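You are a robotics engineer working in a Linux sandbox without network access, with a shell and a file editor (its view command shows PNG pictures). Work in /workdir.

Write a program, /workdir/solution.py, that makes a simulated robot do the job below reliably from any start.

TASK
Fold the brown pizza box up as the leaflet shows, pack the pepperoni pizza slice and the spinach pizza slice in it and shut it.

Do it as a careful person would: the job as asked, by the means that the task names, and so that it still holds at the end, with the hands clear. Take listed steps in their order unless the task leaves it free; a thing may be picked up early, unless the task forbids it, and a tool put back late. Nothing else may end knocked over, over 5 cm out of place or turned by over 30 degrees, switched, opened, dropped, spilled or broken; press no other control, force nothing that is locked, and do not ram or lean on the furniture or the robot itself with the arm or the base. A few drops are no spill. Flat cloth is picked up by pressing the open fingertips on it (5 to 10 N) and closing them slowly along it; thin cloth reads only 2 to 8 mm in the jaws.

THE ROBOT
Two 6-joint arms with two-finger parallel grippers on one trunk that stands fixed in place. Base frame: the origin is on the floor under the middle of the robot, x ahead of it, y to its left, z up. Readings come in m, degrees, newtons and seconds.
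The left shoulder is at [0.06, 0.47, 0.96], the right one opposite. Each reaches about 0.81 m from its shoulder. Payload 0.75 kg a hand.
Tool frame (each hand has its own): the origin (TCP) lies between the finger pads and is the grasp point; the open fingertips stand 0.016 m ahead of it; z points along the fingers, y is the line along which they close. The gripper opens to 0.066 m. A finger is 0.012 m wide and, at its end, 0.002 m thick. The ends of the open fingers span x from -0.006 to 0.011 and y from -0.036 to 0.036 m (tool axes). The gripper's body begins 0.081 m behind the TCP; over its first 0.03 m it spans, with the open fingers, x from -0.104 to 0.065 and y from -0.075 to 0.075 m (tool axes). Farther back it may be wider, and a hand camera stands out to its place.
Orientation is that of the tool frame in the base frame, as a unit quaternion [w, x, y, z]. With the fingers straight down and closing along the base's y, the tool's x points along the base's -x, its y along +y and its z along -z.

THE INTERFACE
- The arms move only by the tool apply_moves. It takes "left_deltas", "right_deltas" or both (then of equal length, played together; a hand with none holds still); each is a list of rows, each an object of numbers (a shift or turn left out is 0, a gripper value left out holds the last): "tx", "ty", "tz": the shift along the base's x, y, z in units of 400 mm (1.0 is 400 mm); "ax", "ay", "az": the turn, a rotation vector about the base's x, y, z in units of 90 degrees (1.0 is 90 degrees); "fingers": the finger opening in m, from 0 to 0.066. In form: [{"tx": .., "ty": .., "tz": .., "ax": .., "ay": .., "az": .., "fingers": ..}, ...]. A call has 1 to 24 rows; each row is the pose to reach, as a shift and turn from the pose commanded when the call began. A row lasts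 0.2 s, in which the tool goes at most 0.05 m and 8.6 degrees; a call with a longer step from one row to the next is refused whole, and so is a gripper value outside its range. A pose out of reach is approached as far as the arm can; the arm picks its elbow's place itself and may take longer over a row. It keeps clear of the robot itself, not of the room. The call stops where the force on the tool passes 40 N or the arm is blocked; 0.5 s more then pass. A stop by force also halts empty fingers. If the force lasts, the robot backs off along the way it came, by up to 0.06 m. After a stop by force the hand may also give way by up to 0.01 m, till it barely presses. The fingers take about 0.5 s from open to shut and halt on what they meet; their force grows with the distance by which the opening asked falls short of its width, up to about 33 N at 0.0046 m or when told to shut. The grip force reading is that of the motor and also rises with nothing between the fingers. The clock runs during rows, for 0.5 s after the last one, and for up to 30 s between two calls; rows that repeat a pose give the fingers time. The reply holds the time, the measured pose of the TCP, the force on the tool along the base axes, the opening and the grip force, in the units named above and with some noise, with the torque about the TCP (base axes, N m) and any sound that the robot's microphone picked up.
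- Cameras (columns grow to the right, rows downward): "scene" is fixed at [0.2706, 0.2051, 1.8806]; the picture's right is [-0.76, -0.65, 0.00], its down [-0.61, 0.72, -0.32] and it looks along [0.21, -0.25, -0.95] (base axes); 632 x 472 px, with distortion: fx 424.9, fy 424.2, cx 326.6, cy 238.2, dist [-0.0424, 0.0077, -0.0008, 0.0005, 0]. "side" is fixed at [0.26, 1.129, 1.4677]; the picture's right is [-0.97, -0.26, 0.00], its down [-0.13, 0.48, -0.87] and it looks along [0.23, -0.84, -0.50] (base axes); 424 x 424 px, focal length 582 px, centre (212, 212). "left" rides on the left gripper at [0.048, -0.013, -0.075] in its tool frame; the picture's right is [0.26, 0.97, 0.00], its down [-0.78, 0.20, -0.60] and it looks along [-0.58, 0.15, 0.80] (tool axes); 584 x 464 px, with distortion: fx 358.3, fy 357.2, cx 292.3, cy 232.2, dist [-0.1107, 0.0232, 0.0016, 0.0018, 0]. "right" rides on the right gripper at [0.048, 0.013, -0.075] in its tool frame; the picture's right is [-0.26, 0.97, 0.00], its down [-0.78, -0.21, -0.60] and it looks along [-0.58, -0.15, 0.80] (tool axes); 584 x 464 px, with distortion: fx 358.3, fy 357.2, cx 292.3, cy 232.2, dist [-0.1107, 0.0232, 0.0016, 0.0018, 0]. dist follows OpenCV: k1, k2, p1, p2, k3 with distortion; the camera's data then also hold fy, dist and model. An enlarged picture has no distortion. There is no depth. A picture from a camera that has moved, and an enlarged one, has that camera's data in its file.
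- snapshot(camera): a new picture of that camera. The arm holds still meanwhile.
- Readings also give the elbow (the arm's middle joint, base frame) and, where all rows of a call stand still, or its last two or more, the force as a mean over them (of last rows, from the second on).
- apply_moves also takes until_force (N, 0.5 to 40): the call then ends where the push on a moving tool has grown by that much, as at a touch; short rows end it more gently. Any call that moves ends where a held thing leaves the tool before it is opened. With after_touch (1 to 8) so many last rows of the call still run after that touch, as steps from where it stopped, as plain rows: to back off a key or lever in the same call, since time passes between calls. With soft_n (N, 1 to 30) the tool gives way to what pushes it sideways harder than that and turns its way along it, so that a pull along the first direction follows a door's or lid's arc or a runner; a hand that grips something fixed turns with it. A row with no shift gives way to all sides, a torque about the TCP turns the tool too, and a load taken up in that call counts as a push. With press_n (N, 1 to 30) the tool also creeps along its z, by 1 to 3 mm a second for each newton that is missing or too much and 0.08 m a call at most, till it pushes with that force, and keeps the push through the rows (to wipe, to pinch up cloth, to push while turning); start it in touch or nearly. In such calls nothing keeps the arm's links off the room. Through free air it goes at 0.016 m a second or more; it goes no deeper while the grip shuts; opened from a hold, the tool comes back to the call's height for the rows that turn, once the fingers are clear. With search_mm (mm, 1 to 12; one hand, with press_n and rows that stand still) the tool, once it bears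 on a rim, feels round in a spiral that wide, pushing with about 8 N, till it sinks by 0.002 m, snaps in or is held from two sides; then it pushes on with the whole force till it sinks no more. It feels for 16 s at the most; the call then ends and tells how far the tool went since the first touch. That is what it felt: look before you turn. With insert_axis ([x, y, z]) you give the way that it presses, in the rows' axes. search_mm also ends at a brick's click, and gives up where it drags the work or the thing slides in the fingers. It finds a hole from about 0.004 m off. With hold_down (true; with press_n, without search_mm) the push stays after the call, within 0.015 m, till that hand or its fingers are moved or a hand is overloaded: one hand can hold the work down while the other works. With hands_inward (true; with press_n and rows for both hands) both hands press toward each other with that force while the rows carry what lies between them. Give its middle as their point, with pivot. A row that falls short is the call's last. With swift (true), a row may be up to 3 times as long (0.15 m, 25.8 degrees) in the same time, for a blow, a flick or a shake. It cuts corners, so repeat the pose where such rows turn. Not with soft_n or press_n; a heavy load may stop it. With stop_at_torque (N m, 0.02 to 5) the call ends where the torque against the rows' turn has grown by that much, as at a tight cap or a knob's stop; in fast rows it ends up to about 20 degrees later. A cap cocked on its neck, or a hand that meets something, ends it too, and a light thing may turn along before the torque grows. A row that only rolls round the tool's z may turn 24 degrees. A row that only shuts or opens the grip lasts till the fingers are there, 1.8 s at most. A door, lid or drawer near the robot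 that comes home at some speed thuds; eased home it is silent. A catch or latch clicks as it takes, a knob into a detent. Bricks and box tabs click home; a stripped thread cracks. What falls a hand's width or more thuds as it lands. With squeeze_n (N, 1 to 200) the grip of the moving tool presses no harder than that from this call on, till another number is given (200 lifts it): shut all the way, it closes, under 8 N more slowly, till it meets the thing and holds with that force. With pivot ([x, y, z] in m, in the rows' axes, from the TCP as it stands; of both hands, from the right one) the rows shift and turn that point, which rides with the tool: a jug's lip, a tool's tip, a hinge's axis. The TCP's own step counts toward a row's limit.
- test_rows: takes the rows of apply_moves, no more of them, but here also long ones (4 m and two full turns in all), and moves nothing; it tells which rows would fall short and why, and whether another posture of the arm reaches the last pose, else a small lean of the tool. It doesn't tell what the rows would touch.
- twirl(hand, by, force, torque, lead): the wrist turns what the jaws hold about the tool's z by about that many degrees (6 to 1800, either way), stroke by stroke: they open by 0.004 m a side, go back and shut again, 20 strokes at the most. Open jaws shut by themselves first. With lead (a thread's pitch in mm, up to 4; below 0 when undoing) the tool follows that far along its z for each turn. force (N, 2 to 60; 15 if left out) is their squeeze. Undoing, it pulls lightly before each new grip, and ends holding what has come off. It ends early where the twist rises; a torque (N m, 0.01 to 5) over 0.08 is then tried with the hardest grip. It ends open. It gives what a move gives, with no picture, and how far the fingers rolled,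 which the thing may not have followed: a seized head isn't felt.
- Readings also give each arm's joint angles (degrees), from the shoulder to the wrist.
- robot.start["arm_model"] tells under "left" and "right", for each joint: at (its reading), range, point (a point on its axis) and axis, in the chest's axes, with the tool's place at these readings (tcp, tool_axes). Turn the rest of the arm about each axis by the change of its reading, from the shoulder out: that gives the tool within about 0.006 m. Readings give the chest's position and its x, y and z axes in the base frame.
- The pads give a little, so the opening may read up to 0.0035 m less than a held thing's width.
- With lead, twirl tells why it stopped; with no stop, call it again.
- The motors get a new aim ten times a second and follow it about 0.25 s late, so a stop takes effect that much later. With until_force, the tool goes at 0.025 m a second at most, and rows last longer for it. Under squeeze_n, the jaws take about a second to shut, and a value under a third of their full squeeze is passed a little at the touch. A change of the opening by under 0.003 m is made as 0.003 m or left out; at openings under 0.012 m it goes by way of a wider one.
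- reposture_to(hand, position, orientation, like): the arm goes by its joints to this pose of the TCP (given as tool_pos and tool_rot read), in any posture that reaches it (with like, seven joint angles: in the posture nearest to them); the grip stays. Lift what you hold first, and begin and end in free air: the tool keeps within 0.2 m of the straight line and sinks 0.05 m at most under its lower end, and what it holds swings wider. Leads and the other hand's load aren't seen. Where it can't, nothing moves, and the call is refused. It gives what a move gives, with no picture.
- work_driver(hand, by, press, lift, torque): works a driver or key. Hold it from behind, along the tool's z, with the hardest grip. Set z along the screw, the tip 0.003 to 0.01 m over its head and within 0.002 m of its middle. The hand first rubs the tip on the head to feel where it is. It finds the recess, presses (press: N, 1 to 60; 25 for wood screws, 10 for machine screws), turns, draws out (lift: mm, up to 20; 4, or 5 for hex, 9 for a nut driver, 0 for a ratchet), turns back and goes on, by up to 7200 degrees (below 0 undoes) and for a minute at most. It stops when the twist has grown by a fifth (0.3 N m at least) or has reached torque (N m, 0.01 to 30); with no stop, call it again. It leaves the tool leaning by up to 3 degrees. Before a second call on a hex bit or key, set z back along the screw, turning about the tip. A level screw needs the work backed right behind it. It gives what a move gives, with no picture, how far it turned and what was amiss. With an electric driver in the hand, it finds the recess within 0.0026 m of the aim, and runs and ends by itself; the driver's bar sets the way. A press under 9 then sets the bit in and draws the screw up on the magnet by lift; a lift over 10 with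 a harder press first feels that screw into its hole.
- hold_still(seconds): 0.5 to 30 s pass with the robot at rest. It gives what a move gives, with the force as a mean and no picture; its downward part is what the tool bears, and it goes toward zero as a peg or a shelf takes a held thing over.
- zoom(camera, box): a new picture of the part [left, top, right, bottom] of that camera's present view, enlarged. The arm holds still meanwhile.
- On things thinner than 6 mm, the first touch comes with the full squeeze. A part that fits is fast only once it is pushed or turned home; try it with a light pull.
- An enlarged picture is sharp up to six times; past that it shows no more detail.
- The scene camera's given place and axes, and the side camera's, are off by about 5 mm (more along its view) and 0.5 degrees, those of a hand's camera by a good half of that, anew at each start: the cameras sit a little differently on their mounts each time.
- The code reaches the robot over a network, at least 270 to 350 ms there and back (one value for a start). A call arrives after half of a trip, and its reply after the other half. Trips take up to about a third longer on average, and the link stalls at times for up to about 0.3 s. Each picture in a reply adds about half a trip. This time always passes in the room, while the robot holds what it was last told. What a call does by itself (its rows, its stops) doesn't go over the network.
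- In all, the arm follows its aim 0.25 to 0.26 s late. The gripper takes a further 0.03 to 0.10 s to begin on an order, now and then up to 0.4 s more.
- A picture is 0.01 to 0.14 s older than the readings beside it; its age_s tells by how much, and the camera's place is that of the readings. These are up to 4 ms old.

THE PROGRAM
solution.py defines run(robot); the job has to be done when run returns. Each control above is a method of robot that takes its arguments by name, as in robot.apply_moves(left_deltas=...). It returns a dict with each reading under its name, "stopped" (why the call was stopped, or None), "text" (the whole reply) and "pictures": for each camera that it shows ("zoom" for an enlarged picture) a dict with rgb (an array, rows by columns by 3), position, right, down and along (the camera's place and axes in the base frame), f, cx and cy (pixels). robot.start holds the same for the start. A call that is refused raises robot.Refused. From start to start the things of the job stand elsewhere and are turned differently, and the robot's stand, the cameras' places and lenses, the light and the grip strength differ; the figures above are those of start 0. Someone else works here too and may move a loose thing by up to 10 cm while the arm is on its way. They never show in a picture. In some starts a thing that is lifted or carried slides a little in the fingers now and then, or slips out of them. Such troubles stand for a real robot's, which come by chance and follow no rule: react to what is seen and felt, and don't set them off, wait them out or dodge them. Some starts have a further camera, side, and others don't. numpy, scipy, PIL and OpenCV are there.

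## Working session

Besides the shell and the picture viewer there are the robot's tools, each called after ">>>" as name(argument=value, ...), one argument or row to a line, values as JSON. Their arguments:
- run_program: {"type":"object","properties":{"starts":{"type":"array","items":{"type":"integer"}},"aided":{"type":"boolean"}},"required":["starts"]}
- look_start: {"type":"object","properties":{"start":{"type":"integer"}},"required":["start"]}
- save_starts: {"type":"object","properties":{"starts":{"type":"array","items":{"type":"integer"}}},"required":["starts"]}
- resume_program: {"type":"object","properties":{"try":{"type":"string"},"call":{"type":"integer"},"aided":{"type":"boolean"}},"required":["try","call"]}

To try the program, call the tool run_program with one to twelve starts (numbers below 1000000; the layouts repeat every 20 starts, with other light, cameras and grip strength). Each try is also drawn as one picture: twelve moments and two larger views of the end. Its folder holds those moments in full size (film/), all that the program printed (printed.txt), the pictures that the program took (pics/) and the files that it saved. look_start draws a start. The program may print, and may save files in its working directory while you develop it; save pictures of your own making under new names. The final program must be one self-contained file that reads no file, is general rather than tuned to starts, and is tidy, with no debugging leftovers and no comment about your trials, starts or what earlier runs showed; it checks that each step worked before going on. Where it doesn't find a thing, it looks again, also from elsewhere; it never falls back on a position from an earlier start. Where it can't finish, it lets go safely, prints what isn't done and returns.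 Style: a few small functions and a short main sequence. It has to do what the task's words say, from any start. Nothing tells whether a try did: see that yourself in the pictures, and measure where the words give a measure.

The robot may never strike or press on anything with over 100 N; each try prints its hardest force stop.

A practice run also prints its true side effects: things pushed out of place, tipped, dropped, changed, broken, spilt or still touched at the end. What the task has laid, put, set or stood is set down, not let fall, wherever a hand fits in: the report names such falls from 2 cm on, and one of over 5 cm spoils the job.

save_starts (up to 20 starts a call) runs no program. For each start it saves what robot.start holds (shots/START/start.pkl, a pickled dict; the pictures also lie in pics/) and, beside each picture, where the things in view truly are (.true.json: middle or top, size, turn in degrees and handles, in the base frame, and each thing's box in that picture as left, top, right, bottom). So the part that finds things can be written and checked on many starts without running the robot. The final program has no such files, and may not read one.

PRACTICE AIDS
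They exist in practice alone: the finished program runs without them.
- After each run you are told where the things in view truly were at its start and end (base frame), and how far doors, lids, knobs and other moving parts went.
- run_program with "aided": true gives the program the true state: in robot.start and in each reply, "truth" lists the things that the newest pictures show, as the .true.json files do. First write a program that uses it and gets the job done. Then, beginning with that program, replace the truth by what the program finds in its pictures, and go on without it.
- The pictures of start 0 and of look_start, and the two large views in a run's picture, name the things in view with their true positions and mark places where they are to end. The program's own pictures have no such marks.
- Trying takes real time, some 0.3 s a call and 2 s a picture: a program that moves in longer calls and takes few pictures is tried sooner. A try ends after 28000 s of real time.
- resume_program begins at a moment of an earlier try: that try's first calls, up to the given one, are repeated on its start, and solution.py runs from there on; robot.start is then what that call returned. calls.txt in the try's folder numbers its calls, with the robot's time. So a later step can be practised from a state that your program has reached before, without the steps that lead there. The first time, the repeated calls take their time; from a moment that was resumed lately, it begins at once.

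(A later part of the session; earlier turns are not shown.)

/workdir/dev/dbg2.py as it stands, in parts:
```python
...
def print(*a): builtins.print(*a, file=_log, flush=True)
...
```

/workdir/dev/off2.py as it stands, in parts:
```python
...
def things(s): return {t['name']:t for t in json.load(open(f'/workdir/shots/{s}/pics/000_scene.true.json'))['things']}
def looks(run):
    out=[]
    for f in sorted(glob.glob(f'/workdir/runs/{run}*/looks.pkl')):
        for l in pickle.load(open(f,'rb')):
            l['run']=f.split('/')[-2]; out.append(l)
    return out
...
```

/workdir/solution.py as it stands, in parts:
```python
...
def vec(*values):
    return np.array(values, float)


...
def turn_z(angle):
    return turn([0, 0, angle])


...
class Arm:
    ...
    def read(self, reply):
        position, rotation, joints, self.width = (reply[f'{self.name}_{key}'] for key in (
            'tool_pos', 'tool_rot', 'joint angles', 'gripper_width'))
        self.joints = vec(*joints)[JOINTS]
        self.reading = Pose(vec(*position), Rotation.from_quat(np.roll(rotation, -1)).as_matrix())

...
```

>>> run_program(
  starts=[67,68,69,70,71,72,73,74,75,76],
)

```text
start 67: the program ran to its end; ended at 1224 s after 570 calls; force stops 0; side effects: none; picture: runs/097_start67/film.png
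truly, at the start (base frame, m): brown pizza box middle [0.487, 0.234, 0.741], turned 170.0 degrees; pepperoni pizza slice middle [0.524, -0.237, 0.763], turned -94.0 degrees; brown pizza box inside top [0.487, 0.233, 0.743], turned 170.0 degrees; spinach pizza slice middle [0.658, -0.254, 0.763], turned -101.0 degrees; brown pizza box right back ear middle [0.352, 0.137, 0.741], turned to 0.0 degrees (shut 90.0, open 0.0); brown pizza box back wall middle [0.466, 0.116, 0.741], turned to -0.0 degrees (shut 90.0, open 0.0); brown pizza box right lid wing middle [0.34, 0.017, 0.741], turned to 0.0 degrees (shut 90.0, open 0.0); brown pizza box right side middle [0.373, 0.255, 0.741], turned to 0.0 degrees (shut 90.0, open 0.0); brown pizza box lid middle [0.445, 0.002, 0.741], turned to 0.0 degrees (shut 90.0, open 0.0); brown pizza box left back ear middle [0.579, 0.096, 0.741], turned to 0.0 degrees (shut 90.0, open 0.0); brown pizza box left lid wing middle [0.549, -0.02, 0.741], turned to 0.0 degrees (shut 90.0, open 0.0); brown pizza box left side middle [0.601, 0.214, 0.741], turned to 0.0 degrees (shut 90.0, open 0.0); brown pizza box lid flap middle [0.426, -0.107, 0.741], turned to 0.0 degrees (shut 90.0, open 0.0); brown pizza box right front ear middle [0.395, 0.375, 0.741], turned to -0.0 degrees (shut 90.0, open 0.0); brown pizza box front wall middle [0.508, 0.353, 0.741], turned to -0.0 degrees (shut 90.0, open 0.0); brown pizza box wall top middle [0.513, 0.38, 0.741], turned to -0.0 degrees (shut 90.0, open 0.0)
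truly, at the end (base frame, m): brown pizza box middle [0.43, 0.031, 0.741], turned 21.0 degrees; pepperoni pizza slice middle [0.421, 0.074, 0.754], turned -69.0 degrees; brown pizza box inside top [0.429, 0.032, 0.743], turned 21.0 degrees; spinach pizza slice middle [0.45, 0.01, 0.754], turned -69.0 degrees
truly, parts that move: brown pizza box right back ear turns from 90 (shut) to 0 (open) degrees: 0 at the start, -12.6 to 157.7 on the way, 89.8 at the end; brown pizza box back wall turns from 90 (shut) to 0 (open) degrees: -0 at the start, -0.4 to 90.5 on the way, 90.3 at the end; brown pizza box right lid wing turns from 90 (shut) to 0 (open) degrees: 0 at the start, 0 to 112.6 on the way, 87.7 at the end; brown pizza box right side turns from 90 (shut) to 0 (open) degrees: 0 at the start, 0 to 140.6 on the way, 89.2 at the end; brown pizza box lid turns from 90 (shut) to 0 (open) degrees: 0 at the start, -1.3 to 90.4 on the way, 90.4 at the end; brown pizza box left back ear turns from 90 (shut) to 0 (open) degrees: 0 at the start, -11.9 to 154 on the way, 89.8 at the end; brown pizza box left lid wing turns from 90 (shut) to 0 (open) degrees: 0 at the start, 0 to 112.3 on the way, 87.7 at the end; brown pizza box left side turns from 90 (shut) to 0 (open) degrees: 0 at the start, 0 to 140.2 on the way, 89.2 at the end
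The box is folded, packed and shut.

start 68: the program ran to its end; ended at 1098 s after 514 calls; force stops 0; side effects: none; picture: runs/097_start68/film.png
truly, at the start (base frame, m): brown pizza box middle [0.479, 0.232, 0.741], turned -175.0 degrees; pepperoni pizza slice middle [0.567, -0.254, 0.763], turned -89.0 degrees; brown pizza box inside top [0.479, 0.231, 0.743], turned -175.0 degrees; spinach pizza slice middle [0.703, -0.257, 0.763], turned -96.0 degrees; brown pizza box right back ear middle [0.373, 0.103, 0.741], turned to 0.0 degrees (shut 90.0, open 0.0); brown pizza box right lid wing middle [0.392, -0.015, 0.741], turned to 0.0 degrees (shut 90.0, open 0.0); brown pizza box right side middle [0.363, 0.223, 0.741], turned to 0.0 degrees (shut 90.0, open 0.0); brown pizza box back wall middle [0.488, 0.112, 0.741], turned to -0.0 degrees (shut 90.0, open 0.0); brown pizza box lid middle [0.497, -0.003, 0.741], turned to 0.0 degrees (shut 90.0, open 0.0); brown pizza box right front ear middle [0.354, 0.345, 0.741], turned to -0.0 degrees (shut 90.0, open 0.0); brown pizza box lid flap middle [0.506, -0.114, 0.741], turned to 0.0 degrees (shut 90.0, open 0.0)
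truly, at the end (base frame, m): brown pizza box middle [0.435, 0.039, 0.741], turned 21.0 degrees; pepperoni pizza slice middle [0.433, 0.087, 0.754], turned -69.0 degrees; brown pizza box inside top [0.435, 0.041, 0.743], turned 21.0 degrees; spinach pizza slice middle [0.47, 0.029, 0.754], turned -68.0 degrees
truly, parts that move: brown pizza box right back ear turns from 90 (shut) to 0 (open) degrees: 0 at the start, -12.8 to 158 on the way, 90 at the end; brown pizza box right lid wing turns from 90 (shut) to 0 (open) degrees: 0 at the start, 0 to 112.6 on the way, 87.6 at the end; brown pizza box right side turns from 90 (shut) to 0 (open) degrees: 0 at the start, 0 to 140.7 on the way, 89.1 at the end; brown pizza box back wall turns from 90 (shut) to 0 (open) degrees: -0 at the start, -0.5 to 90.5 on the way, 90.5 at the end; brown pizza box lid turns from 90 (shut) to 0 (open) degrees: 0 at the start, -1.2 to 89.6 on the way, 89.6 at the end; brown pizza box right front ear turns from 90 (shut) to 0 (open) degrees: -0 at the start, -12.8 to 158.8 on the way, 89.6 at the end; brown pizza box lid flap turns from 90 (shut) to 0 (open) degrees: 0 at the start, -8.5 to 119.5 on the way, 90.6 at the end; brown pizza box inner wall turns from 90 (shut) to 0 (open) degrees: 0 at the start, 0 to 108.8 on the way, 91.6 at the end
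The box is folded, packed and shut.

start 69: the program ran to its end; ended at 1130 s after 523 calls; force stops 0; side effects: none; picture: runs/097_start69/film.png
truly, at the start (base frame, m): brown pizza box middle [0.478, 0.203, 0.741], turned -174.0 degrees; pepperoni pizza slice middle [0.599, -0.298, 0.763], turned -76.0 degrees; brown pizza box inside top [0.478, 0.201, 0.743], turned -174.0 degrees; spinach pizza slice middle [0.732, -0.271, 0.763], turned -83.0 degrees; brown pizza box right side middle [0.363, 0.191, 0.741], turned to 0.0 degrees (shut 90.0, open 0.0); brown pizza box right back ear middle [0.375, 0.071, 0.741], turned to 0.0 degrees (shut 90.0, open 0.0); brown pizza box right front ear middle [0.35, 0.313, 0.741], turned to -0.0 degrees (shut 90.0, open 0.0); brown pizza box back wall middle [0.49, 0.083, 0.741], turned to -0.0 degrees (shut 90.0, open 0.0); brown pizza box right lid wing middle [0.397, -0.046, 0.741], turned to 0.0 degrees (shut 90.0, open 0.0); brown pizza box front wall middle [0.465, 0.323, 0.741], turned to -0.0 degrees (shut 90.0, open 0.0); brown pizza box wall top middle [0.462, 0.35, 0.741], turned to -0.0 degrees (shut 90.0, open 0.0); brown pizza box lid middle [0.502, -0.032, 0.741], turned to 0.0 degrees (shut 90.0, open 0.0); brown pizza box inner wall middle [0.46, 0.377, 0.741], turned to 0.0 degrees (shut 90.0, open 0.0); brown pizza box left side middle [0.593, 0.215, 0.741], turned to 0.0 degrees (shut 90.0, open 0.0); brown pizza box left back ear middle [0.605, 0.095, 0.741], turned to 0.0 degrees (shut 90.0, open 0.0); brown pizza box left front ear middle [0.58, 0.336, 0.741], turned to -0.0 degrees (shut 90.0, open 0.0)
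truly, at the end (base frame, m): brown pizza box middle [0.427, 0.028, 0.741], turned 20.0 degrees; pepperoni pizza slice middle [0.424, 0.075, 0.754], turned -69.0 degrees; brown pizza box inside top [0.426, 0.03, 0.743], turned 20.0 degrees; spinach pizza slice middle [0.461, 0.012, 0.754], turned -69.0 degrees
truly, parts that move: brown pizza box right side turns from 90 (shut) to 0 (open) degrees: 0 at the start, 0 to 139.7 on the way, 89.1 at the end; brown pizza box right back ear turns from 90 (shut) to 0 (open) degrees: 0 at the start, -10.8 to 158 on the way, 90 at the end; brown pizza box right front ear turns from 90 (shut) to 0 (open) degrees: -0 at the start, -10.8 to 158.6 on the way, 89.6 at the end; brown pizza box back wall turns from 90 (shut) to 0 (open) degrees: -0 at the start, -1.1 to 90.5 on the way, 90.5 at the end; brown pizza box right lid wing turns from 90 (shut) to 0 (open) degrees: 0 at the start, 0 to 112.4 on the way, 87.6 at the end; brown pizza box front wall turns from 90 (shut) to 0 (open) degrees: -0 at the start, -0.6 to 91.4 on the way, 89.4 at the end; brown pizza box wall top turns from 90 (shut) to 0 (open) degrees: -0 at the start, -0.1 to 97.8 on the way, 87.4 at the end; brown pizza box lid turns from 90 (shut) to 0 (open) degrees: 0 at the start, -1.1 to 89.5 on the way, 89.5 at the end
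The box is folded, packed and shut.

start 70: the program ran to its end; ended at 1205 s after 552 calls; force stops 0; side effects: none; picture: runs/097_start70/film.png
truly, at the start (base frame, m): brown pizza box middle [0.495, 0.232, 0.741], turned 158.0 degrees; pepperoni pizza slice middle [0.478, -0.234, 0.763], turned -116.0 degrees; brown pizza box inside top [0.494, 0.23, 0.743], turned 158.0 degrees; spinach pizza slice middle [0.597, -0.301, 0.763], turned -123.0 degrees; brown pizza box right side middle [0.388, 0.275, 0.741], turned to 0.0 degrees (shut 90.0, open 0.0); brown pizza box right back ear middle [0.343, 0.163, 0.741], turned to 0.0 degrees (shut 90.0, open 0.0); brown pizza box back wall middle [0.45, 0.119, 0.741], turned to -0.0 degrees (shut 90.0, open 0.0); brown pizza box right front ear middle [0.433, 0.388, 0.741], turned to -0.0 degrees (shut 90.0, open 0.0); brown pizza box right lid wing middle [0.308, 0.049, 0.741], turned to 0.0 degrees (shut 90.0, open 0.0); brown pizza box front wall middle [0.54, 0.344, 0.741], turned to -0.0 degrees (shut 90.0, open 0.0); brown pizza box lid middle [0.407, 0.012, 0.741], turned to 0.0 degrees (shut 90.0, open 0.0); brown pizza box left side middle [0.602, 0.188, 0.741], turned to 0.0 degrees (shut 90.0, open 0.0); brown pizza box left back ear middle [0.557, 0.077, 0.741], turned to 0.0 degrees (shut 90.0, open 0.0); brown pizza box lid flap middle [0.366, -0.091, 0.741], turned to 0.0 degrees (shut 90.0, open 0.0); brown pizza box wall top middle [0.55, 0.369, 0.741], turned to -0.0 degrees (shut 90.0, open 0.0); brown pizza box inner wall middle [0.56, 0.394, 0.741], turned to 0.0 degrees (shut 90.0, open 0.0)
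truly, at the end (base frame, m): brown pizza box middle [0.425, 0.028, 0.741], turned 21.0 degrees; pepperoni pizza slice middle [0.422, 0.075, 0.754], turned -68.0 degrees; brown pizza box inside top [0.425, 0.03, 0.743], turned 21.0 degrees; spinach pizza slice middle [0.437, 0.003, 0.754], turned -68.0 degrees
truly, parts that move: brown pizza box right side turns from 90 (shut) to 0 (open) degrees: 0 at the start, 0 to 140.9 on the way, 89.2 at the end; brown pizza box right back ear turns from 90 (shut) to 0 (open) degrees: 0 at the start, -13.3 to 155.8 on the way, 89.9 at the end; brown pizza box back wall turns from 90 (shut) to 0 (open) degrees: -0 at the start, -1 to 90.5 on the way, 90.4 at the end; brown pizza box right front ear turns from 90 (shut) to 0 (open) degrees: -0 at the start, -13.3 to 159.2 on the way, 89.6 at the end; brown pizza box right lid wing turns from 90 (shut) to 0 (open) degrees: 0 at the start, 0 to 112.9 on the way, 87.7 at the end; brown pizza box front wall turns from 90 (shut) to 0 (open) degrees: -0 at the start, -0.8 to 91.4 on the way, 89.4 at the end; brown pizza box lid turns from 90 (shut) to 0 (open) degrees: 0 at the start, -1.2 to 89.9 on the way, 89.9 at the end; brown pizza box left side turns from 90 (shut) to 0 (open) degrees: 0 at the start, 0 to 140.8 on the way, 89.2 at the end
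The box is folded, packed and shut.

start 71: the program ran to its end; ended at 1224 s after 567 calls; force stops 0; side effects: none; picture: runs/097_start71/film.png
truly, at the start (base frame, m): brown pizza box middle [0.488, 0.227, 0.741], turned 171.0 degrees; pepperoni pizza slice middle [0.572, -0.321, 0.763], turned -64.0 degrees; brown pizza box inside top [0.488, 0.225, 0.743], turned 171.0 degrees; spinach pizza slice middle [0.697, -0.267, 0.763], turned -71.0 degrees; brown pizza box right back ear middle [0.354, 0.127, 0.741], turned to 0.0 degrees (shut 90.0, open 0.0); brown pizza box right lid wing middle [0.344, 0.008, 0.741], turned to 0.0 degrees (shut 90.0, open 0.0); brown pizza box right side middle [0.374, 0.246, 0.741], turned to 0.0 degrees (shut 90.0, open 0.0); brown pizza box back wall middle [0.468, 0.108, 0.741], turned to -0.0 degrees (shut 90.0, open 0.0); brown pizza box lid middle [0.449, -0.006, 0.741], turned to 0.0 degrees (shut 90.0, open 0.0); brown pizza box lid flap middle [0.431, -0.116, 0.741], turned to 0.0 degrees (shut 90.0, open 0.0); brown pizza box right front ear middle [0.394, 0.366, 0.741], turned to -0.0 degrees (shut 90.0, open 0.0); brown pizza box left lid wing middle [0.553, -0.027, 0.741], turned to 0.0 degrees (shut 90.0, open 0.0); brown pizza box left back ear middle [0.582, 0.089, 0.741], turned to 0.0 degrees (shut 90.0, open 0.0)
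truly, at the end (base frame, m): brown pizza box middle [0.43, 0.025, 0.741], turned 21.0 degrees; pepperoni pizza slice middle [0.422, 0.073, 0.754], turned -68.0 degrees; brown pizza box inside top [0.429, 0.027, 0.743], turned 21.0 degrees; spinach pizza slice middle [0.454, 0.007, 0.754], turned -68.0 degrees
truly, parts that move: brown pizza box right back ear turns from 90 (shut) to 0 (open) degrees: 0 at the start, -11.6 to 157.5 on the way, 89.8 at the end; brown pizza box right lid wing turns from 90 (shut) to 0 (open) degrees: 0 at the start, 0 to 113.4 on the way, 87.7 at the end; brown pizza box right side turns from 90 (shut) to 0 (open) degrees: 0 at the start, 0 to 140.1 on the way, 89.3 at the end; brown pizza box back wall turns from 90 (shut) to 0 (open) degrees: -0 at the start, -0.5 to 90.5 on the way, 90.4 at the end; brown pizza box lid turns from 90 (shut) to 0 (open) degrees: 0 at the start, -1.2 to 91.1 on the way, 91.1 at the end; brown pizza box lid flap turns from 90 (shut) to 0 (open) degrees: 0 at the start, -5.5 to 119.2 on the way, 89.3 at the end; brown pizza box right front ear turns from 90 (shut) to 0 (open) degrees: -0 at the start, -11.7 to 157.7 on the way, 89.6 at the end; brown pizza box left lid wing turns from 90 (shut) to 0 (open) degrees: 0 at the start, 0 to 112.6 on the way, 87.7 at the end
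The box is folded, packed and shut.

start 72: the program ran to its end; ended at 1108 s after 513 calls; force stops 0; side effects: none; picture: runs/097_start72/film.png
truly, at the start (base frame, m): brown pizza box middle [0.466, 0.234, 0.741], turned -179.0 degrees; pepperoni pizza slice middle [0.537, -0.281, 0.763], turned -80.0 degrees; brown pizza box inside top [0.466, 0.233, 0.743], turned -179.0 degrees; spinach pizza slice middle [0.672, -0.265, 0.763], turned -87.0 degrees; brown pizza box right back ear middle [0.354, 0.111, 0.741], turned to 0.0 degrees (shut 90.0, open 0.0); brown pizza box right side middle [0.35, 0.232, 0.741], turned to 0.0 degrees (shut 90.0, open 0.0); brown pizza box back wall middle [0.469, 0.114, 0.741], turned to -0.0 degrees (shut 90.0, open 0.0); brown pizza box right lid wing middle [0.366, -0.008, 0.741], turned to 0.0 degrees (shut 90.0, open 0.0); brown pizza box right front ear middle [0.347, 0.354, 0.741], turned to -0.0 degrees (shut 90.0, open 0.0); brown pizza box lid middle [0.472, -0.002, 0.741], turned to 0.0 degrees (shut 90.0, open 0.0); brown pizza box front wall middle [0.463, 0.355, 0.741], turned to -0.0 degrees (shut 90.0, open 0.0); brown pizza box left back ear middle [0.584, 0.117, 0.741], turned to 0.0 degrees (shut 90.0, open 0.0); brown pizza box wall top middle [0.462, 0.383, 0.741], turned to -0.0 degrees (shut 90.0, open 0.0); brown pizza box left side middle [0.582, 0.237, 0.741], turned to 0.0 degrees (shut 90.0, open 0.0); brown pizza box inner wall middle [0.462, 0.409, 0.741], turned to 0.0 degrees (shut 90.0, open 0.0); brown pizza box left lid wing middle [0.578, -0.002, 0.741], turned to 0.0 degrees (shut 90.0, open 0.0)
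truly, at the end (base frame, m): brown pizza box middle [0.43, 0.033, 0.741], turned 21.0 degrees; pepperoni pizza slice middle [0.423, 0.079, 0.754], turned -69.0 degrees; brown pizza box inside top [0.429, 0.035, 0.743], turned 21.0 degrees; spinach pizza slice middle [0.469, 0.017, 0.754], turned -68.0 degrees
truly, parts that move: brown pizza box right back ear turns from 90 (shut) to 0 (open) degrees: 0 at the start, -10 to 157.4 on the way, 90 at the end; brown pizza box right side turns from 90 (shut) to 0 (open) degrees: 0 at the start, 0 to 139.4 on the way, 89.1 at the end; brown pizza box back wall turns from 90 (shut) to 0 (open) degrees: -0 at the start, -1.3 to 90.5 on the way, 90.5 at the end; brown pizza box right lid wing turns from 90 (shut) to 0 (open) degrees: 0 at the start, 0 to 113 on the way, 87.7 at the end; brown pizza box right front ear turns from 90 (shut) to 0 (open) degrees: -0 at the start, -10.1 to 159 on the way, 89.6 at the end; brown pizza box lid turns from 90 (shut) to 0 (open) degrees: 0 at the start, -1.3 to 89.7 on the way, 89.7 at the end; brown pizza box front wall turns from 90 (shut) to 0 (open) degrees: -0 at the start, -1.7 to 91.5 on the way, 89.4 at the end; brown pizza box left back ear turns from 90 (shut) to 0 (open) degrees: 0 at the start, -12.4 to 154.8 on the way, 90 at the end
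The box is folded, packed and shut.

start 73: the program ran to its end; ended at 1163 s after 531 calls; force stops 0; side effects: none; picture: runs/097_start73/film.png
truly, at the start (base frame, m): brown pizza box middle [0.491, 0.182, 0.741], turned 179.0 degrees; pepperoni pizza slice middle [0.527, -0.287, 0.763], turned -91.0 degrees; brown pizza box inside top [0.491, 0.18, 0.743], turned 179.0 degrees; spinach pizza slice middle [0.663, -0.296, 0.763], turned -98.0 degrees; brown pizza box right side middle [0.376, 0.183, 0.741], turned to 0.0 degrees (shut 90.0, open 0.0); brown pizza box right back ear middle [0.375, 0.063, 0.741], turned to 0.0 degrees (shut 90.0, open 0.0); brown pizza box right front ear middle [0.377, 0.306, 0.741], turned to -0.0 degrees (shut 90.0, open 0.0); brown pizza box back wall middle [0.49, 0.061, 0.741], turned to -0.0 degrees (shut 90.0, open 0.0); brown pizza box right lid wing middle [0.383, -0.056, 0.741], turned to 0.0 degrees (shut 90.0, open 0.0); brown pizza box front wall middle [0.492, 0.303, 0.741], turned to -0.0 degrees (shut 90.0, open 0.0); brown pizza box lid middle [0.489, -0.054, 0.741], turned to 0.0 degrees (shut 90.0, open 0.0); brown pizza box wall top middle [0.493, 0.33, 0.741], turned to -0.0 degrees (shut 90.0, open 0.0); brown pizza box inner wall middle [0.493, 0.357, 0.741], turned to 0.0 degrees (shut 90.0, open 0.0); brown pizza box left side middle [0.607, 0.181, 0.741], turned to 0.0 degrees (shut 90.0, open 0.0); brown pizza box left back ear middle [0.605, 0.061, 0.741], turned to 0.0 degrees (shut 90.0, open 0.0); brown pizza box left front ear middle [0.608, 0.303, 0.741], turned to -0.0 degrees (shut 90.0, open 0.0)
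truly, at the end (base frame, m): brown pizza box middle [0.427, 0.033, 0.741], turned 21.0 degrees; pepperoni pizza slice middle [0.42, 0.079, 0.754], turned -69.0 degrees; brown pizza box inside top [0.426, 0.035, 0.743], turned 21.0 degrees; spinach pizza slice middle [0.45, 0.013, 0.754], turned -68.0 degrees
truly, parts that move: brown pizza box right side turns from 90 (shut) to 0 (open) degrees: 0 at the start, 0 to 140.9 on the way, 89.1 at the end; brown pizza box right back ear turns from 90 (shut) to 0 (open) degrees: 0 at the start, -13.2 to 158.8 on the way, 89.8 at the end; brown pizza box right front ear turns from 90 (shut) to 0 (open) degrees: -0 at the start, -13.2 to 158.8 on the way, 89.6 at the end; brown pizza box back wall turns from 90 (shut) to 0 (open) degrees: -0 at the start, -1.2 to 90.5 on the way, 90.3 at the end; brown pizza box right lid wing turns from 90 (shut) to 0 (open) degrees: 0 at the start, -0.2 to 112.5 on the way, 87.7 at the end; brown pizza box front wall turns from 90 (shut) to 0 (open) degrees: -0 at the start, -0.4 to 90.5 on the way, 89.4 at the end; brown pizza box lid turns from 90 (shut) to 0 (open) degrees: 0 at the start, -1.1 to 90 on the way, 90 at the end; brown pizza box wall top turns from 90 (shut) to 0 (open) degrees: -0 at the start, -0.1 to 98.2 on the way, 87.1 at the end
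The box is folded, packed and shut.

start 74: the program ran to its end; ended at 1190 s after 564 calls; force stops 0; side effects: none; picture: runs/097_start74/film.png
truly, at the start (base frame, m): brown pizza box middle [0.538, 0.237, 0.741], turned 168.0 degrees; pepperoni pizza slice middle [0.478, -0.302, 0.763], turned -74.0 degrees; brown pizza box inside top [0.537, 0.236, 0.743], turned 168.0 degrees; spinach pizza slice middle [0.611, -0.272, 0.763], turned -81.0 degrees; brown pizza box right back ear middle [0.4, 0.144, 0.741], turned to 0.0 degrees (shut 90.0, open 0.0); brown pizza box right side middle [0.425, 0.261, 0.741], turned to 0.0 degrees (shut 90.0, open 0.0); brown pizza box back wall middle [0.513, 0.119, 0.741], turned to -0.0 degrees (shut 90.0, open 0.0); brown pizza box right lid wing middle [0.384, 0.025, 0.741], turned to 0.0 degrees (shut 90.0, open 0.0); brown pizza box right front ear middle [0.45, 0.381, 0.741], turned to -0.0 degrees (shut 90.0, open 0.0); brown pizza box lid middle [0.489, 0.006, 0.741], turned to 0.0 degrees (shut 90.0, open 0.0); brown pizza box front wall middle [0.563, 0.355, 0.741], turned to -0.0 degrees (shut 90.0, open 0.0); brown pizza box wall top middle [0.569, 0.382, 0.741], turned to -0.0 degrees (shut 90.0, open 0.0); brown pizza box left back ear middle [0.626, 0.096, 0.741], turned to 0.0 degrees (shut 90.0, open 0.0); brown pizza box left side middle [0.651, 0.213, 0.741], turned to 0.0 degrees (shut 90.0, open 0.0); brown pizza box inner wall middle [0.574, 0.408, 0.741], turned to 0.0 degrees (shut 90.0, open 0.0); brown pizza box left lid wing middle [0.591, -0.019, 0.741], turned to 0.0 degrees (shut 90.0, open 0.0)
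truly, at the end (base frame, m): brown pizza box middle [0.424, 0.03, 0.741], turned 20.0 degrees; pepperoni pizza slice middle [0.42, 0.075, 0.754], turned -70.0 degrees; brown pizza box inside top [0.423, 0.031, 0.743], turned 20.0 degrees; spinach pizza slice middle [0.448, 0.007, 0.754], turned -70.0 degrees
truly, parts that move: brown pizza box right back ear turns from 90 (shut) to 0 (open) degrees: 0 at the start, -11.9 to 157.3 on the way, 89.8 at the end; brown pizza box right side turns from 90 (shut) to 0 (open) degrees: 0 at the start, 0 to 141.7 on the way, 89.1 at the end; brown pizza box back wall turns from 90 (shut) to 0 (open) degrees: -0 at the start, -1.6 to 90.5 on the way, 90.3 at the end; brown pizza box right lid wing turns from 90 (shut) to 0 (open) degrees: 0 at the start, 0 to 112.5 on the way, 87.6 at the end; brown pizza box right front ear turns from 90 (shut) to 0 (open) degrees: -0 at the start, -11.6 to 159.2 on the way, 89.6 at the end; brown pizza box lid turns from 90 (shut) to 0 (open) degrees: 0 at the start, -1.3 to 89.6 on the way, 89.6 at the end; brown pizza box front wall turns from 90 (shut) to 0 (open) degrees: -0 at the start, -1.6 to 91.5 on the way, 89.4 at the end; brown pizza box wall top turns from 90 (shut) to 0 (open) degrees: -0 at the start, -0.1 to 97.3 on the way, 87 at the end
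The box is folded, packed and shut.

start 75: the program ran to its end; ended at 1213 s after 555 calls; force stops 0; side effects: none; picture: runs/097_start75/film.png
truly, at the start (base frame, m): brown pizza box middle [0.477, 0.23, 0.741], turned 169.0 degrees; pepperoni pizza slice middle [0.5, -0.28, 0.763], turned -104.0 degrees; brown pizza box inside top [0.476, 0.228, 0.743], turned 169.0 degrees; spinach pizza slice middle [0.63, -0.319, 0.763], turned -111.0 degrees; brown pizza box right side middle [0.363, 0.252, 0.741], turned to 0.0 degrees (shut 90.0, open 0.0); brown pizza box right back ear middle [0.34, 0.134, 0.741], turned to 0.0 degrees (shut 90.0, open 0.0); brown pizza box lid flap middle [0.41, -0.111, 0.741], turned to 0.0 degrees (shut 90.0, open 0.0); brown pizza box back wall middle [0.453, 0.111, 0.741], turned to -0.0 degrees (shut 90.0, open 0.0); brown pizza box right lid wing middle [0.327, 0.015, 0.741], turned to 0.0 degrees (shut 90.0, open 0.0); brown pizza box lid middle [0.431, -0.002, 0.741], turned to 0.0 degrees (shut 90.0, open 0.0); brown pizza box right front ear middle [0.387, 0.372, 0.741], turned to -0.0 degrees (shut 90.0, open 0.0); brown pizza box front wall middle [0.5, 0.348, 0.741], turned to -0.0 degrees (shut 90.0, open 0.0); brown pizza box wall top middle [0.505, 0.375, 0.741], turned to -0.0 degrees (shut 90.0, open 0.0); brown pizza box left lid wing middle [0.534, -0.026, 0.741], turned to 0.0 degrees (shut 90.0, open 0.0); brown pizza box left side middle [0.59, 0.207, 0.741], turned to 0.0 degrees (shut 90.0, open 0.0); brown pizza box left back ear middle [0.567, 0.089, 0.741], turned to 0.0 degrees (shut 90.0, open 0.0)
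truly, at the end (base frame, m): brown pizza box middle [0.434, 0.034, 0.741], turned 21.0 degrees; pepperoni pizza slice middle [0.426, 0.079, 0.754], turned -68.0 degrees; brown pizza box inside top [0.434, 0.036, 0.743], turned 21.0 degrees; spinach pizza slice middle [0.445, 0.01, 0.754], turned -68.0 degrees
truly, parts that move: brown pizza box right side turns from 90 (shut) to 0 (open) degrees: 0 at the start, 0 to 140.2 on the way, 89.2 at the end; brown pizza box right back ear turns from 90 (shut) to 0 (open) degrees: 0 at the start, -11.7 to 159.6 on the way, 89.8 at the end; brown pizza box lid flap turns from 90 (shut) to 0 (open) degrees: 0 at the start, -5.7 to 119.5 on the way, 89.8 at the end; brown pizza box back wall turns from 90 (shut) to 0 (open) degrees: -0 at the start, -1 to 90.5 on the way, 90.3 at the end; brown pizza box right lid wing turns from 90 (shut) to 0 (open) degrees: 0 at the start, -0.1 to 112.9 on the way, 87.7 at the end; brown pizza box lid turns from 90 (shut) to 0 (open) degrees: 0 at the start, -1.1 to 90.5 on the way, 90.5 at the end; brown pizza box right front ear turns from 90 (shut) to 0 (open) degrees: -0 at the start, -11.8 to 159.1 on the way, 89.6 at the end; brown pizza box front wall turns from 90 (shut) to 0 (open) degrees: -0 at the start, -1 to 91.5 on the way, 89.4 at the end
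The box is folded, packed and shut.

start 76: the program ran to its end; ended at 1214 s after 570 calls; force stops 0; side effects: none; picture: runs/097_start76/film.png
truly, at the start (base frame, m): brown pizza box middle [0.515, 0.257, 0.741], turned 152.0 degrees; pepperoni pizza slice middle [0.454, -0.224, 0.763], turned -106.0 degrees; brown pizza box inside top [0.514, 0.255, 0.743], turned 152.0 degrees; spinach pizza slice middle [0.583, -0.268, 0.763], turned -113.0 degrees; brown pizza box lid flap middle [0.35, -0.049, 0.741], turned to 0.0 degrees (shut 90.0, open 0.0); brown pizza box lid middle [0.403, 0.049, 0.741], turned to 0.0 degrees (shut 90.0, open 0.0); brown pizza box left lid wing middle [0.494, -0.004, 0.741], turned to 0.0 degrees (shut 90.0, open 0.0); brown pizza box right lid wing middle [0.308, 0.096, 0.741], turned to 0.0 degrees (shut 90.0, open 0.0); brown pizza box right back ear middle [0.356, 0.206, 0.741], turned to 0.0 degrees (shut 90.0, open 0.0); serving board middle [0.518, -0.246, 0.746], turned -109.0 degrees; brown pizza box back wall middle [0.458, 0.15, 0.741], turned to -0.0 degrees (shut 90.0, open 0.0); brown pizza box right side middle [0.413, 0.312, 0.741], turned to 0.0 degrees (shut 90.0, open 0.0); brown pizza box left back ear middle [0.56, 0.096, 0.741], turned to 0.0 degrees (shut 90.0, open 0.0)
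truly, at the end (base frame, m): brown pizza box middle [0.423, 0.033, 0.741], turned 21.0 degrees; pepperoni pizza slice middle [0.424, 0.08, 0.754], turned -69.0 degrees; brown pizza box inside top [0.423, 0.034, 0.743], turned 21.0 degrees; spinach pizza slice middle [0.434, 0.006, 0.754], turned -69.0 degrees
truly, parts that move: brown pizza box lid flap turns from 90 (shut) to 0 (open) degrees: 0 at the start, -6.7 to 119 on the way, 89.6 at the end; brown pizza box lid turns from 90 (shut) to 0 (open) degrees: 0 at the start, -1.2 to 90.7 on the way, 90.7 at the end; brown pizza box left lid wing turns from 90 (shut) to 0 (open) degrees: 0 at the start, 0 to 113.1 on the way, 87.7 at the end; brown pizza box right lid wing turns from 90 (shut) to 0 (open) degrees: 0 at the start, -0.1 to 112.6 on the way, 87.7 at the end; brown pizza box right back ear turns from 90 (shut) to 0 (open) degrees: 0 at the start, -12.6 to 156.6 on the way, 89.8 at the end; brown pizza box back wall turns from 90 (shut) to 0 (open) degrees: -0 at the start, -1.1 to 90.5 on the way, 90.3 at the end; brown pizza box right side turns from 90 (shut) to 0 (open) degrees: 0 at the start, 0 to 140.6 on the way, 89.2 at the end; brown pizza box left back ear turns from 90 (shut) to 0 (open) degrees: 0 at the start, -13.2 to 153.4 on the way, 89.8 at the end
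The box is folded, packed and shut.
```

```bash
cd /workdir && cp solution.py dev/final_097.py && python3 - <<'E'
exec(open('/workdir/dev/off2.py').read())
for run in sorted(glob.glob('/workdir/runs/09[014]*')):
    s=int(run.split('start')[1]); T=things(s%20); L=looks(run.split('/')[-1]); out=''
    b=L[0]['truth'].get('brown pizza box'); out+=f"box moved {1000*np.linalg.norm(vec(*b['centre'][:2])-T['brown pizza box']['centre'][:2]):.0f} "
    for k in ('pepperoni','spinach'):
        n=k+' pizza slice'; seq=[l['truth'] for l in L if n in l['truth']]
        if not seq: continue
        on=[t[n]['centre'] for t in seq if t[n]['centre'][1]<-.12]
        if on and n in T: out+=f"{k[0]} moved {max(1000*np.linalg.norm(vec(*c[:2])-T[n]['centre'][:2]) for c in on):.0f} "
        ins=[t for t in seq if t[n]['centre'][1]>-.12 and 'brown pizza box' in t]
        if ins:
            t=ins[-1]; b=t['brown pizza box']; X,Y,_=1000*(vec(*t[n]['centre'])-b['centre'])@turn_z(b['yaw']+180); out+=f"X{X:.0f} Y{Y:.0f} | "
    print(s,out)
E
```

```text
40 box moved 0 p moved 0 X-14 Y-45 | s moved 0 X-19 Y26 | 
41 box moved 1 p moved 0 X-29 Y-47 | s moved 1 X-4 Y26 | 
42 box moved 0 p moved 0 X-13 Y-45 | s moved 0 X-3 Y27 | 
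43 box moved 0 p moved 0 X-12 Y-50 | s moved 0 X-26 Y23 | 
44 box moved 0 p moved 0 X-12 Y-45 | s moved 0 X-13 Y26 | 
45 box moved 0 p moved 0 X-12 Y-46 | s moved 0 X-14 Y27 | 
46 box moved 0 p moved 0 s moved 0 
47 box moved 0 p moved 0 X-10 Y-42 | s moved 0 X-12 Y28 | 
48 box moved 0 p moved 0 X-13 Y-48 | s moved 0 X-28 Y24 | 
49 box moved 0 p moved 1 X-14 Y-45 | s moved 0 X-28 Y26 | 
46 box moved 0 p moved 0 X-0 Y-46 | s moved 0 X-14 Y26 | 
50 box moved 0 p moved 0 X-8 Y-44 | s moved 1 X0 Y27 | 
51 box moved 0 p moved 1 X-13 Y-45 | s moved 1 X-20 Y26 | 
52 box moved 1 p moved 0 X-10 Y-45 | s moved 1 X-10 Y30 | 
53 box moved 0 p moved 0 X-9 Y-43 | s moved 0 X-10 Y27 | 
54 box moved 0 p moved 0 X-12 Y-44 | s moved 0 X-15 Y31 | 
55 box moved 0 p moved 0 X-22 Y-47 | s moved 0 X-2 Y24 | 
56 box moved 0 p moved 0 X-28 Y-46 | s moved 0 X-7 Y25 | 
57 box moved 0 p moved 0 X-9 Y-44 | s moved 1 X-13 Y27 | 
58 box moved 0 p moved 0 s moved 0 
59 box moved 0 p moved 0 s moved 0 
54 box moved 0 p moved 0 X-12 Y-43 | s moved 0 X-14 Y29 | 
58 box moved 0 p moved 0 X-12 Y-45 | s moved 0 X-12 Y26 | 
59 box moved 0 p moved 0 X-11 Y-45 | s moved 0 X-17 Y28 | 
60 box moved 0 p moved 0 X-10 Y-46 | s moved 0 X-20 Y24 | 
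61 box moved 0 p moved 0 X-28 Y-44 | s moved 1 X-3 Y30 | 
62 box moved 0 p moved 0 X-10 Y-45 | s moved 0 X-2 Y29 | 
63 box moved 0 p moved 0 X-10 Y-42 | s moved 0 X-26 Y32 | 
64 box moved 0 p moved 1 X-10 Y-45 | s moved 0 X-11 Y27 | 
65 box moved 0 p moved 0 X-9 Y-45 | s moved 0 X-11 Y27 | 
66 box moved 0 p moved 0 X-1 Y-42 | s moved 0 X-16 Y27 | 
```

View /workdir/runs/097_start68/film.png

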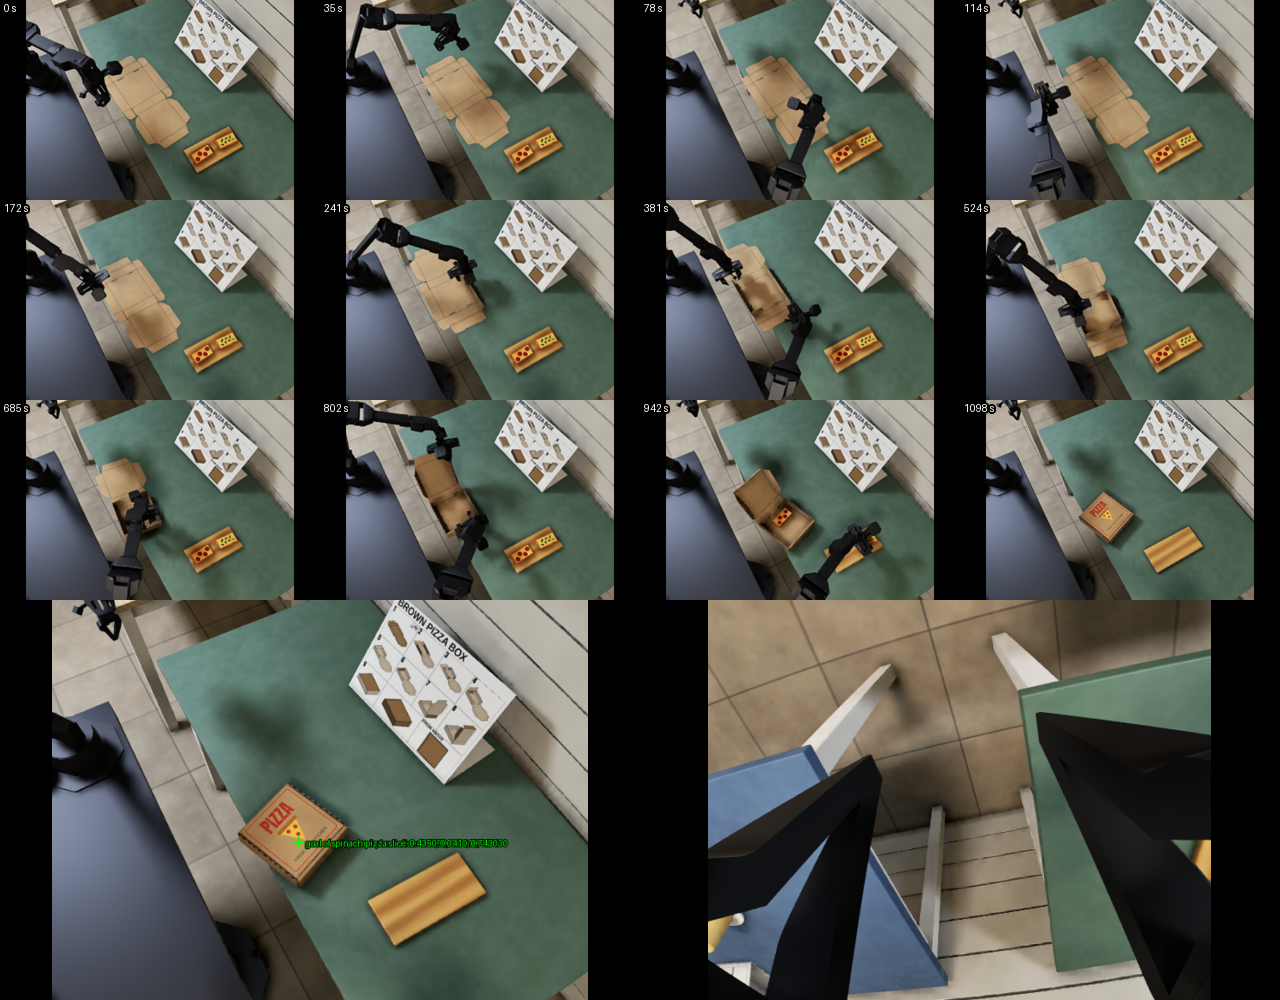

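```bash
cd /workdir && cmp solution.py dev/final_097.py && echo same && wc -l solution.py && grep -nE "open\(|truth|imwrite|pickle|np\.save|np\.load|debug|start [0-9]|run [0-9]" solution.py; python3 -m pyflakes solution.py 2>/dev/null; sed -n 1,60p solution.py; echo ...; tail -n 130 solution.py
```

```text
same
1313 solution.py
"""Folds the pizza box, packs the two slices in it and shuts it.

A model of the blank's panels is fitted to the pictures, and every move is planned on that model. The arms' readings
are off by some degrees, so each arm first calibrates itself on the flat blank. Card springs back, so each crease is
bent past its angle and held there. The sequence is at the end of the file.
"""
import re
from contextlib import suppress
from dataclasses import dataclass, field, replace
from itertools import product

import cv2
import numpy as np
from scipy.ndimage import gaussian_filter, map_coordinates
from scipy.optimize import least_squares
from scipy.spatial.transform import Rotation

TABLE = .74                        # height of the table top
TIP = .016                         # the fingertips stand this far ahead of the TCP
WRIST = .2                         # and the wrist this far behind it
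OPEN = .066
SET = 4                            # seconds that a crease needs to set
UP = np.array([0., 0, 1])
SIDES = {'left': 1, 'right': -1}
FLIPS = 1, -1                      # a hand can do most things either way round


class Failed(Exception):
    """A step that did not work."""


# ---------------------------------------------------------------- geometry (metres and degrees)

def vec(*values):
    return np.array(values, float)


def turn(rotation_vector):
    return cv2.Rodrigues(np.radians(np.array(rotation_vector, float)))[0]


def turn_z(angle):
    return turn([0, 0, angle])


def angle_of(R):
    return np.degrees(Rotation.from_matrix(R).as_rotvec())


def frame(z, y):
    """The tool's axes, from the way that the fingers point and the line along which they close."""
    z = z / np.linalg.norm(z)
    y = y - z * (y @ z)
    y = y / np.linalg.norm(y)
    return np.c_[np.cross(y, z), y, z]


def slanted(bearing, steep, roll=0):
    """Fingers that point down toward a bearing; unrolled, they are side by side."""
    return turn_z(bearing) @ turn([0, 90 + steep, 0]) @ turn_z(roll)
...

def at_lid(box, total, point, pitch, lean, roll):
    """A point of the swung lid (mm: across, from its hinge, inward), and tool axes that are turned from its normal."""
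    box, (X, along, depth) = box.swung(total), point
    return box.on('lid', X, -144.8 - along, depth), box.place('lid')[0] @ turn([-pitch, 0, 0]) @ turn([0, lean, 0]) @ turn_z(roll)


def far_way(box, flip):
    """Shut fingers swing the lid over, go round its far wing and press that in by its free edge."""
    def pose(total, X, depth):
        pitch = np.clip(total - 40, 15, np.interp(total, (120, 157), (30, 45))) + 90 - total
        lean = np.interp(total, (60, 120), (0, 22))
        return tips_at(*at_lid(box, total, (X, 138, depth), pitch, lean, 90 - 90 * flip), 0.)

    under = pose(box.swing, -60, -25)
    return ([under.away(back=.06), under] + [pose(total, -60, -4) for total in np.linspace(box.swing, 120, 7)],
            [pose(120, X, depth) for X, depth in ((-60, -15), (-118, -5), (-116, 25), (-112, 49))],
            [pose(total, -89, 49) for total in LOWERING], [pose(LOWERING[-1], -104, 45)])


def near_way(box, flip):
    """One finger holds the lid down all along, while the other presses in the near wing and then the flap."""
    def pose(total, X, along, depth=-4, pitch=52, roll=30, opening=OPEN):
        lean = -min(15, (90 - roll) / 2)
        return tips_at(*at_lid(box, total, (X, along, depth), pitch, lean, -roll - 90 * flip), opening, -flip)

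    low, beside = LOWERING[-1], pose(120, 124, 105, -16)
    tucking = (157, 168), (157, 154), (157, 141), (163, 141), (169, 141), (173, 141)
    return ([beside.but(p=beside.p + turn_z(box.yaw) @ vec(0, .08, 0)), beside, pose(120, 60, 105, -16), pose(120, 60, 105)],
            [pose(total, 35, 105) for total in LOWERING], [pose(low, 56, 105)],
            [pose(low, 62, 168, -6), pose(157, 62, 168, -6), pose(157, 62, 168, -6, 37, 90), pose(157, 15, 168, -6, 37, 90)],
            [pose(total, 15, along, -4, 37, 90, .042) for total, along in tucking] +
            [pose(174, 15, 143, -3, 20, 90, .045), pose(177, 15, 150, -2, 5, 90, .055), pose(180, 15, 150, 0, 0, 90, .055)])


def tuck_wings(job, far, near):
    """Clasps the lid by its wings, as hard as it takes to fold them in, and lowers it so that they go inside the side walls."""
    left, right, across = job.left, job.right, turn_z(job.box.yaw)[:, 0]

    def clasp(stages, force):
        downs = [2 * job.box.swung(total).place('lid')[0][:, 2] for total in LOWERING]
        job.body.move({left: [far[i].but(push=force * across) for i in stages],
                       right: [near[i].but(push=downs[i] - force * across) for i in stages]}, step=.005, wait=.4)
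        return (right.pose.p - right.aim.p - left.pose.p + left.aim.p) @ across

    for force in (4, 5.5, 7, 8.5):
        if clasp([0], force) < .004:
            break
    for i in range(1, len(LOWERING)):
        clasp([i], force)
    if max(left.astray, right.astray) > .012:
        raise Failed('the wings do not go inside the walls')


def shut(job):
    """Swings the lid over, tucks the wings and the flap in, and presses it home."""
    bring(job, .068, .037, -160, slack=.008)
    box, left, right = job.box, job.left, job.right
    hold_ridge(job)
    swing, round_wing, far, off_far = left.begin([far_way(box, flip) for flip in FLIPS])
    left.move(swing, step=.02, wait=.4)
    right.move([right.aim.away(), right.aim.away(.02, .06), right.aim.away(.02, .12).but(fingers=0)])
    astride, near, off_near, round_flap, home = right.begin([near_way(box, flip) for flip in FLIPS])
    right.move(astride, step=.015)
    left.move(round_wing, step=.015)
    tuck_wings(job, far, near)
    job.body.move({left: off_far, right: off_near}, step=.004, degrees=3)
    left.release(0)
    behind = [box.point(15, Y, z) for Y, z in ((-135, 90), (-125, 41), (-98, 41))]
    [brace] = left.begin([[[tips_at(point, box.facing(90, 50, roll), .06) for point in behind]] for roll in (0, 180)])
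    left.move(brace, step=.015)
    right.move(round_flap, step=.01, degrees=4)
    job.body.follow({left: brace[-1:] * len(home), right: home}, 10)
    right.lift()
    left.release(.06)
    job.box = box.swung(180)
    job.check({'flap': 90, 'left wing': 90, 'right wing': 90})
    job.check_lid(180)


# ---------------------------------------------------------------- the job

def let_go(job):
    """Opens what is shut and takes the hands out of the way; one that holds the box down goes last."""
    for hand in sorted(job.body.hands, key=lambda hand: -hand.aim.push[2]):
        opening = OPEN if hand.aim.fingers < .04 else hand.aim.fingers
        hand.restart(opening)
        with suppress(Failed):
            if hand.aim.p[2] < TABLE + .25:
                hand.release(opening)
        hand.restart(opening)
        with suppress(Failed):
            hand.move(hand.aloft(hand.aim))
    with suppress(Failed):
        job.park()


def words(step, *details):
    return ' '.join([step.__name__.replace('_', ' '), *details])


def attempt(job, step, *details):
    """Tries a step up to four times; after a miss the hands let go, and the step looks anew."""
    for _ in range(4):
        try:
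            return step(job, *details)
        except (Failed, ValueError) as failure:
            print(f'{words(step, *details)}: {failure}')
            let_go(job)
    raise Failed('it does not work')


STEPS = [(survey,),
         (fold_side, 'right'), (fold_side, 'left'),
         *[(fold_ear, side, end) for side in SIDES for end in ('front', 'back')],
         (crease_front,), (roll_front,), (lock_front,),
         (raise_back,), (crease_wing, 'left'), (crease_wing, 'right'), (crease_flap,),
         (pack, 'pepperoni'), (pack, 'spinach'),
         (shut,)]


def run(robot):
    job = Job(robot)
    for done, step in enumerate(STEPS):
        try:
            attempt(job, *step)
        except Failed:
            print('Not done:', ', '.join(words(*step) for step in STEPS[done:]))
            return
    print('The box is folded, packed and shut.')
```

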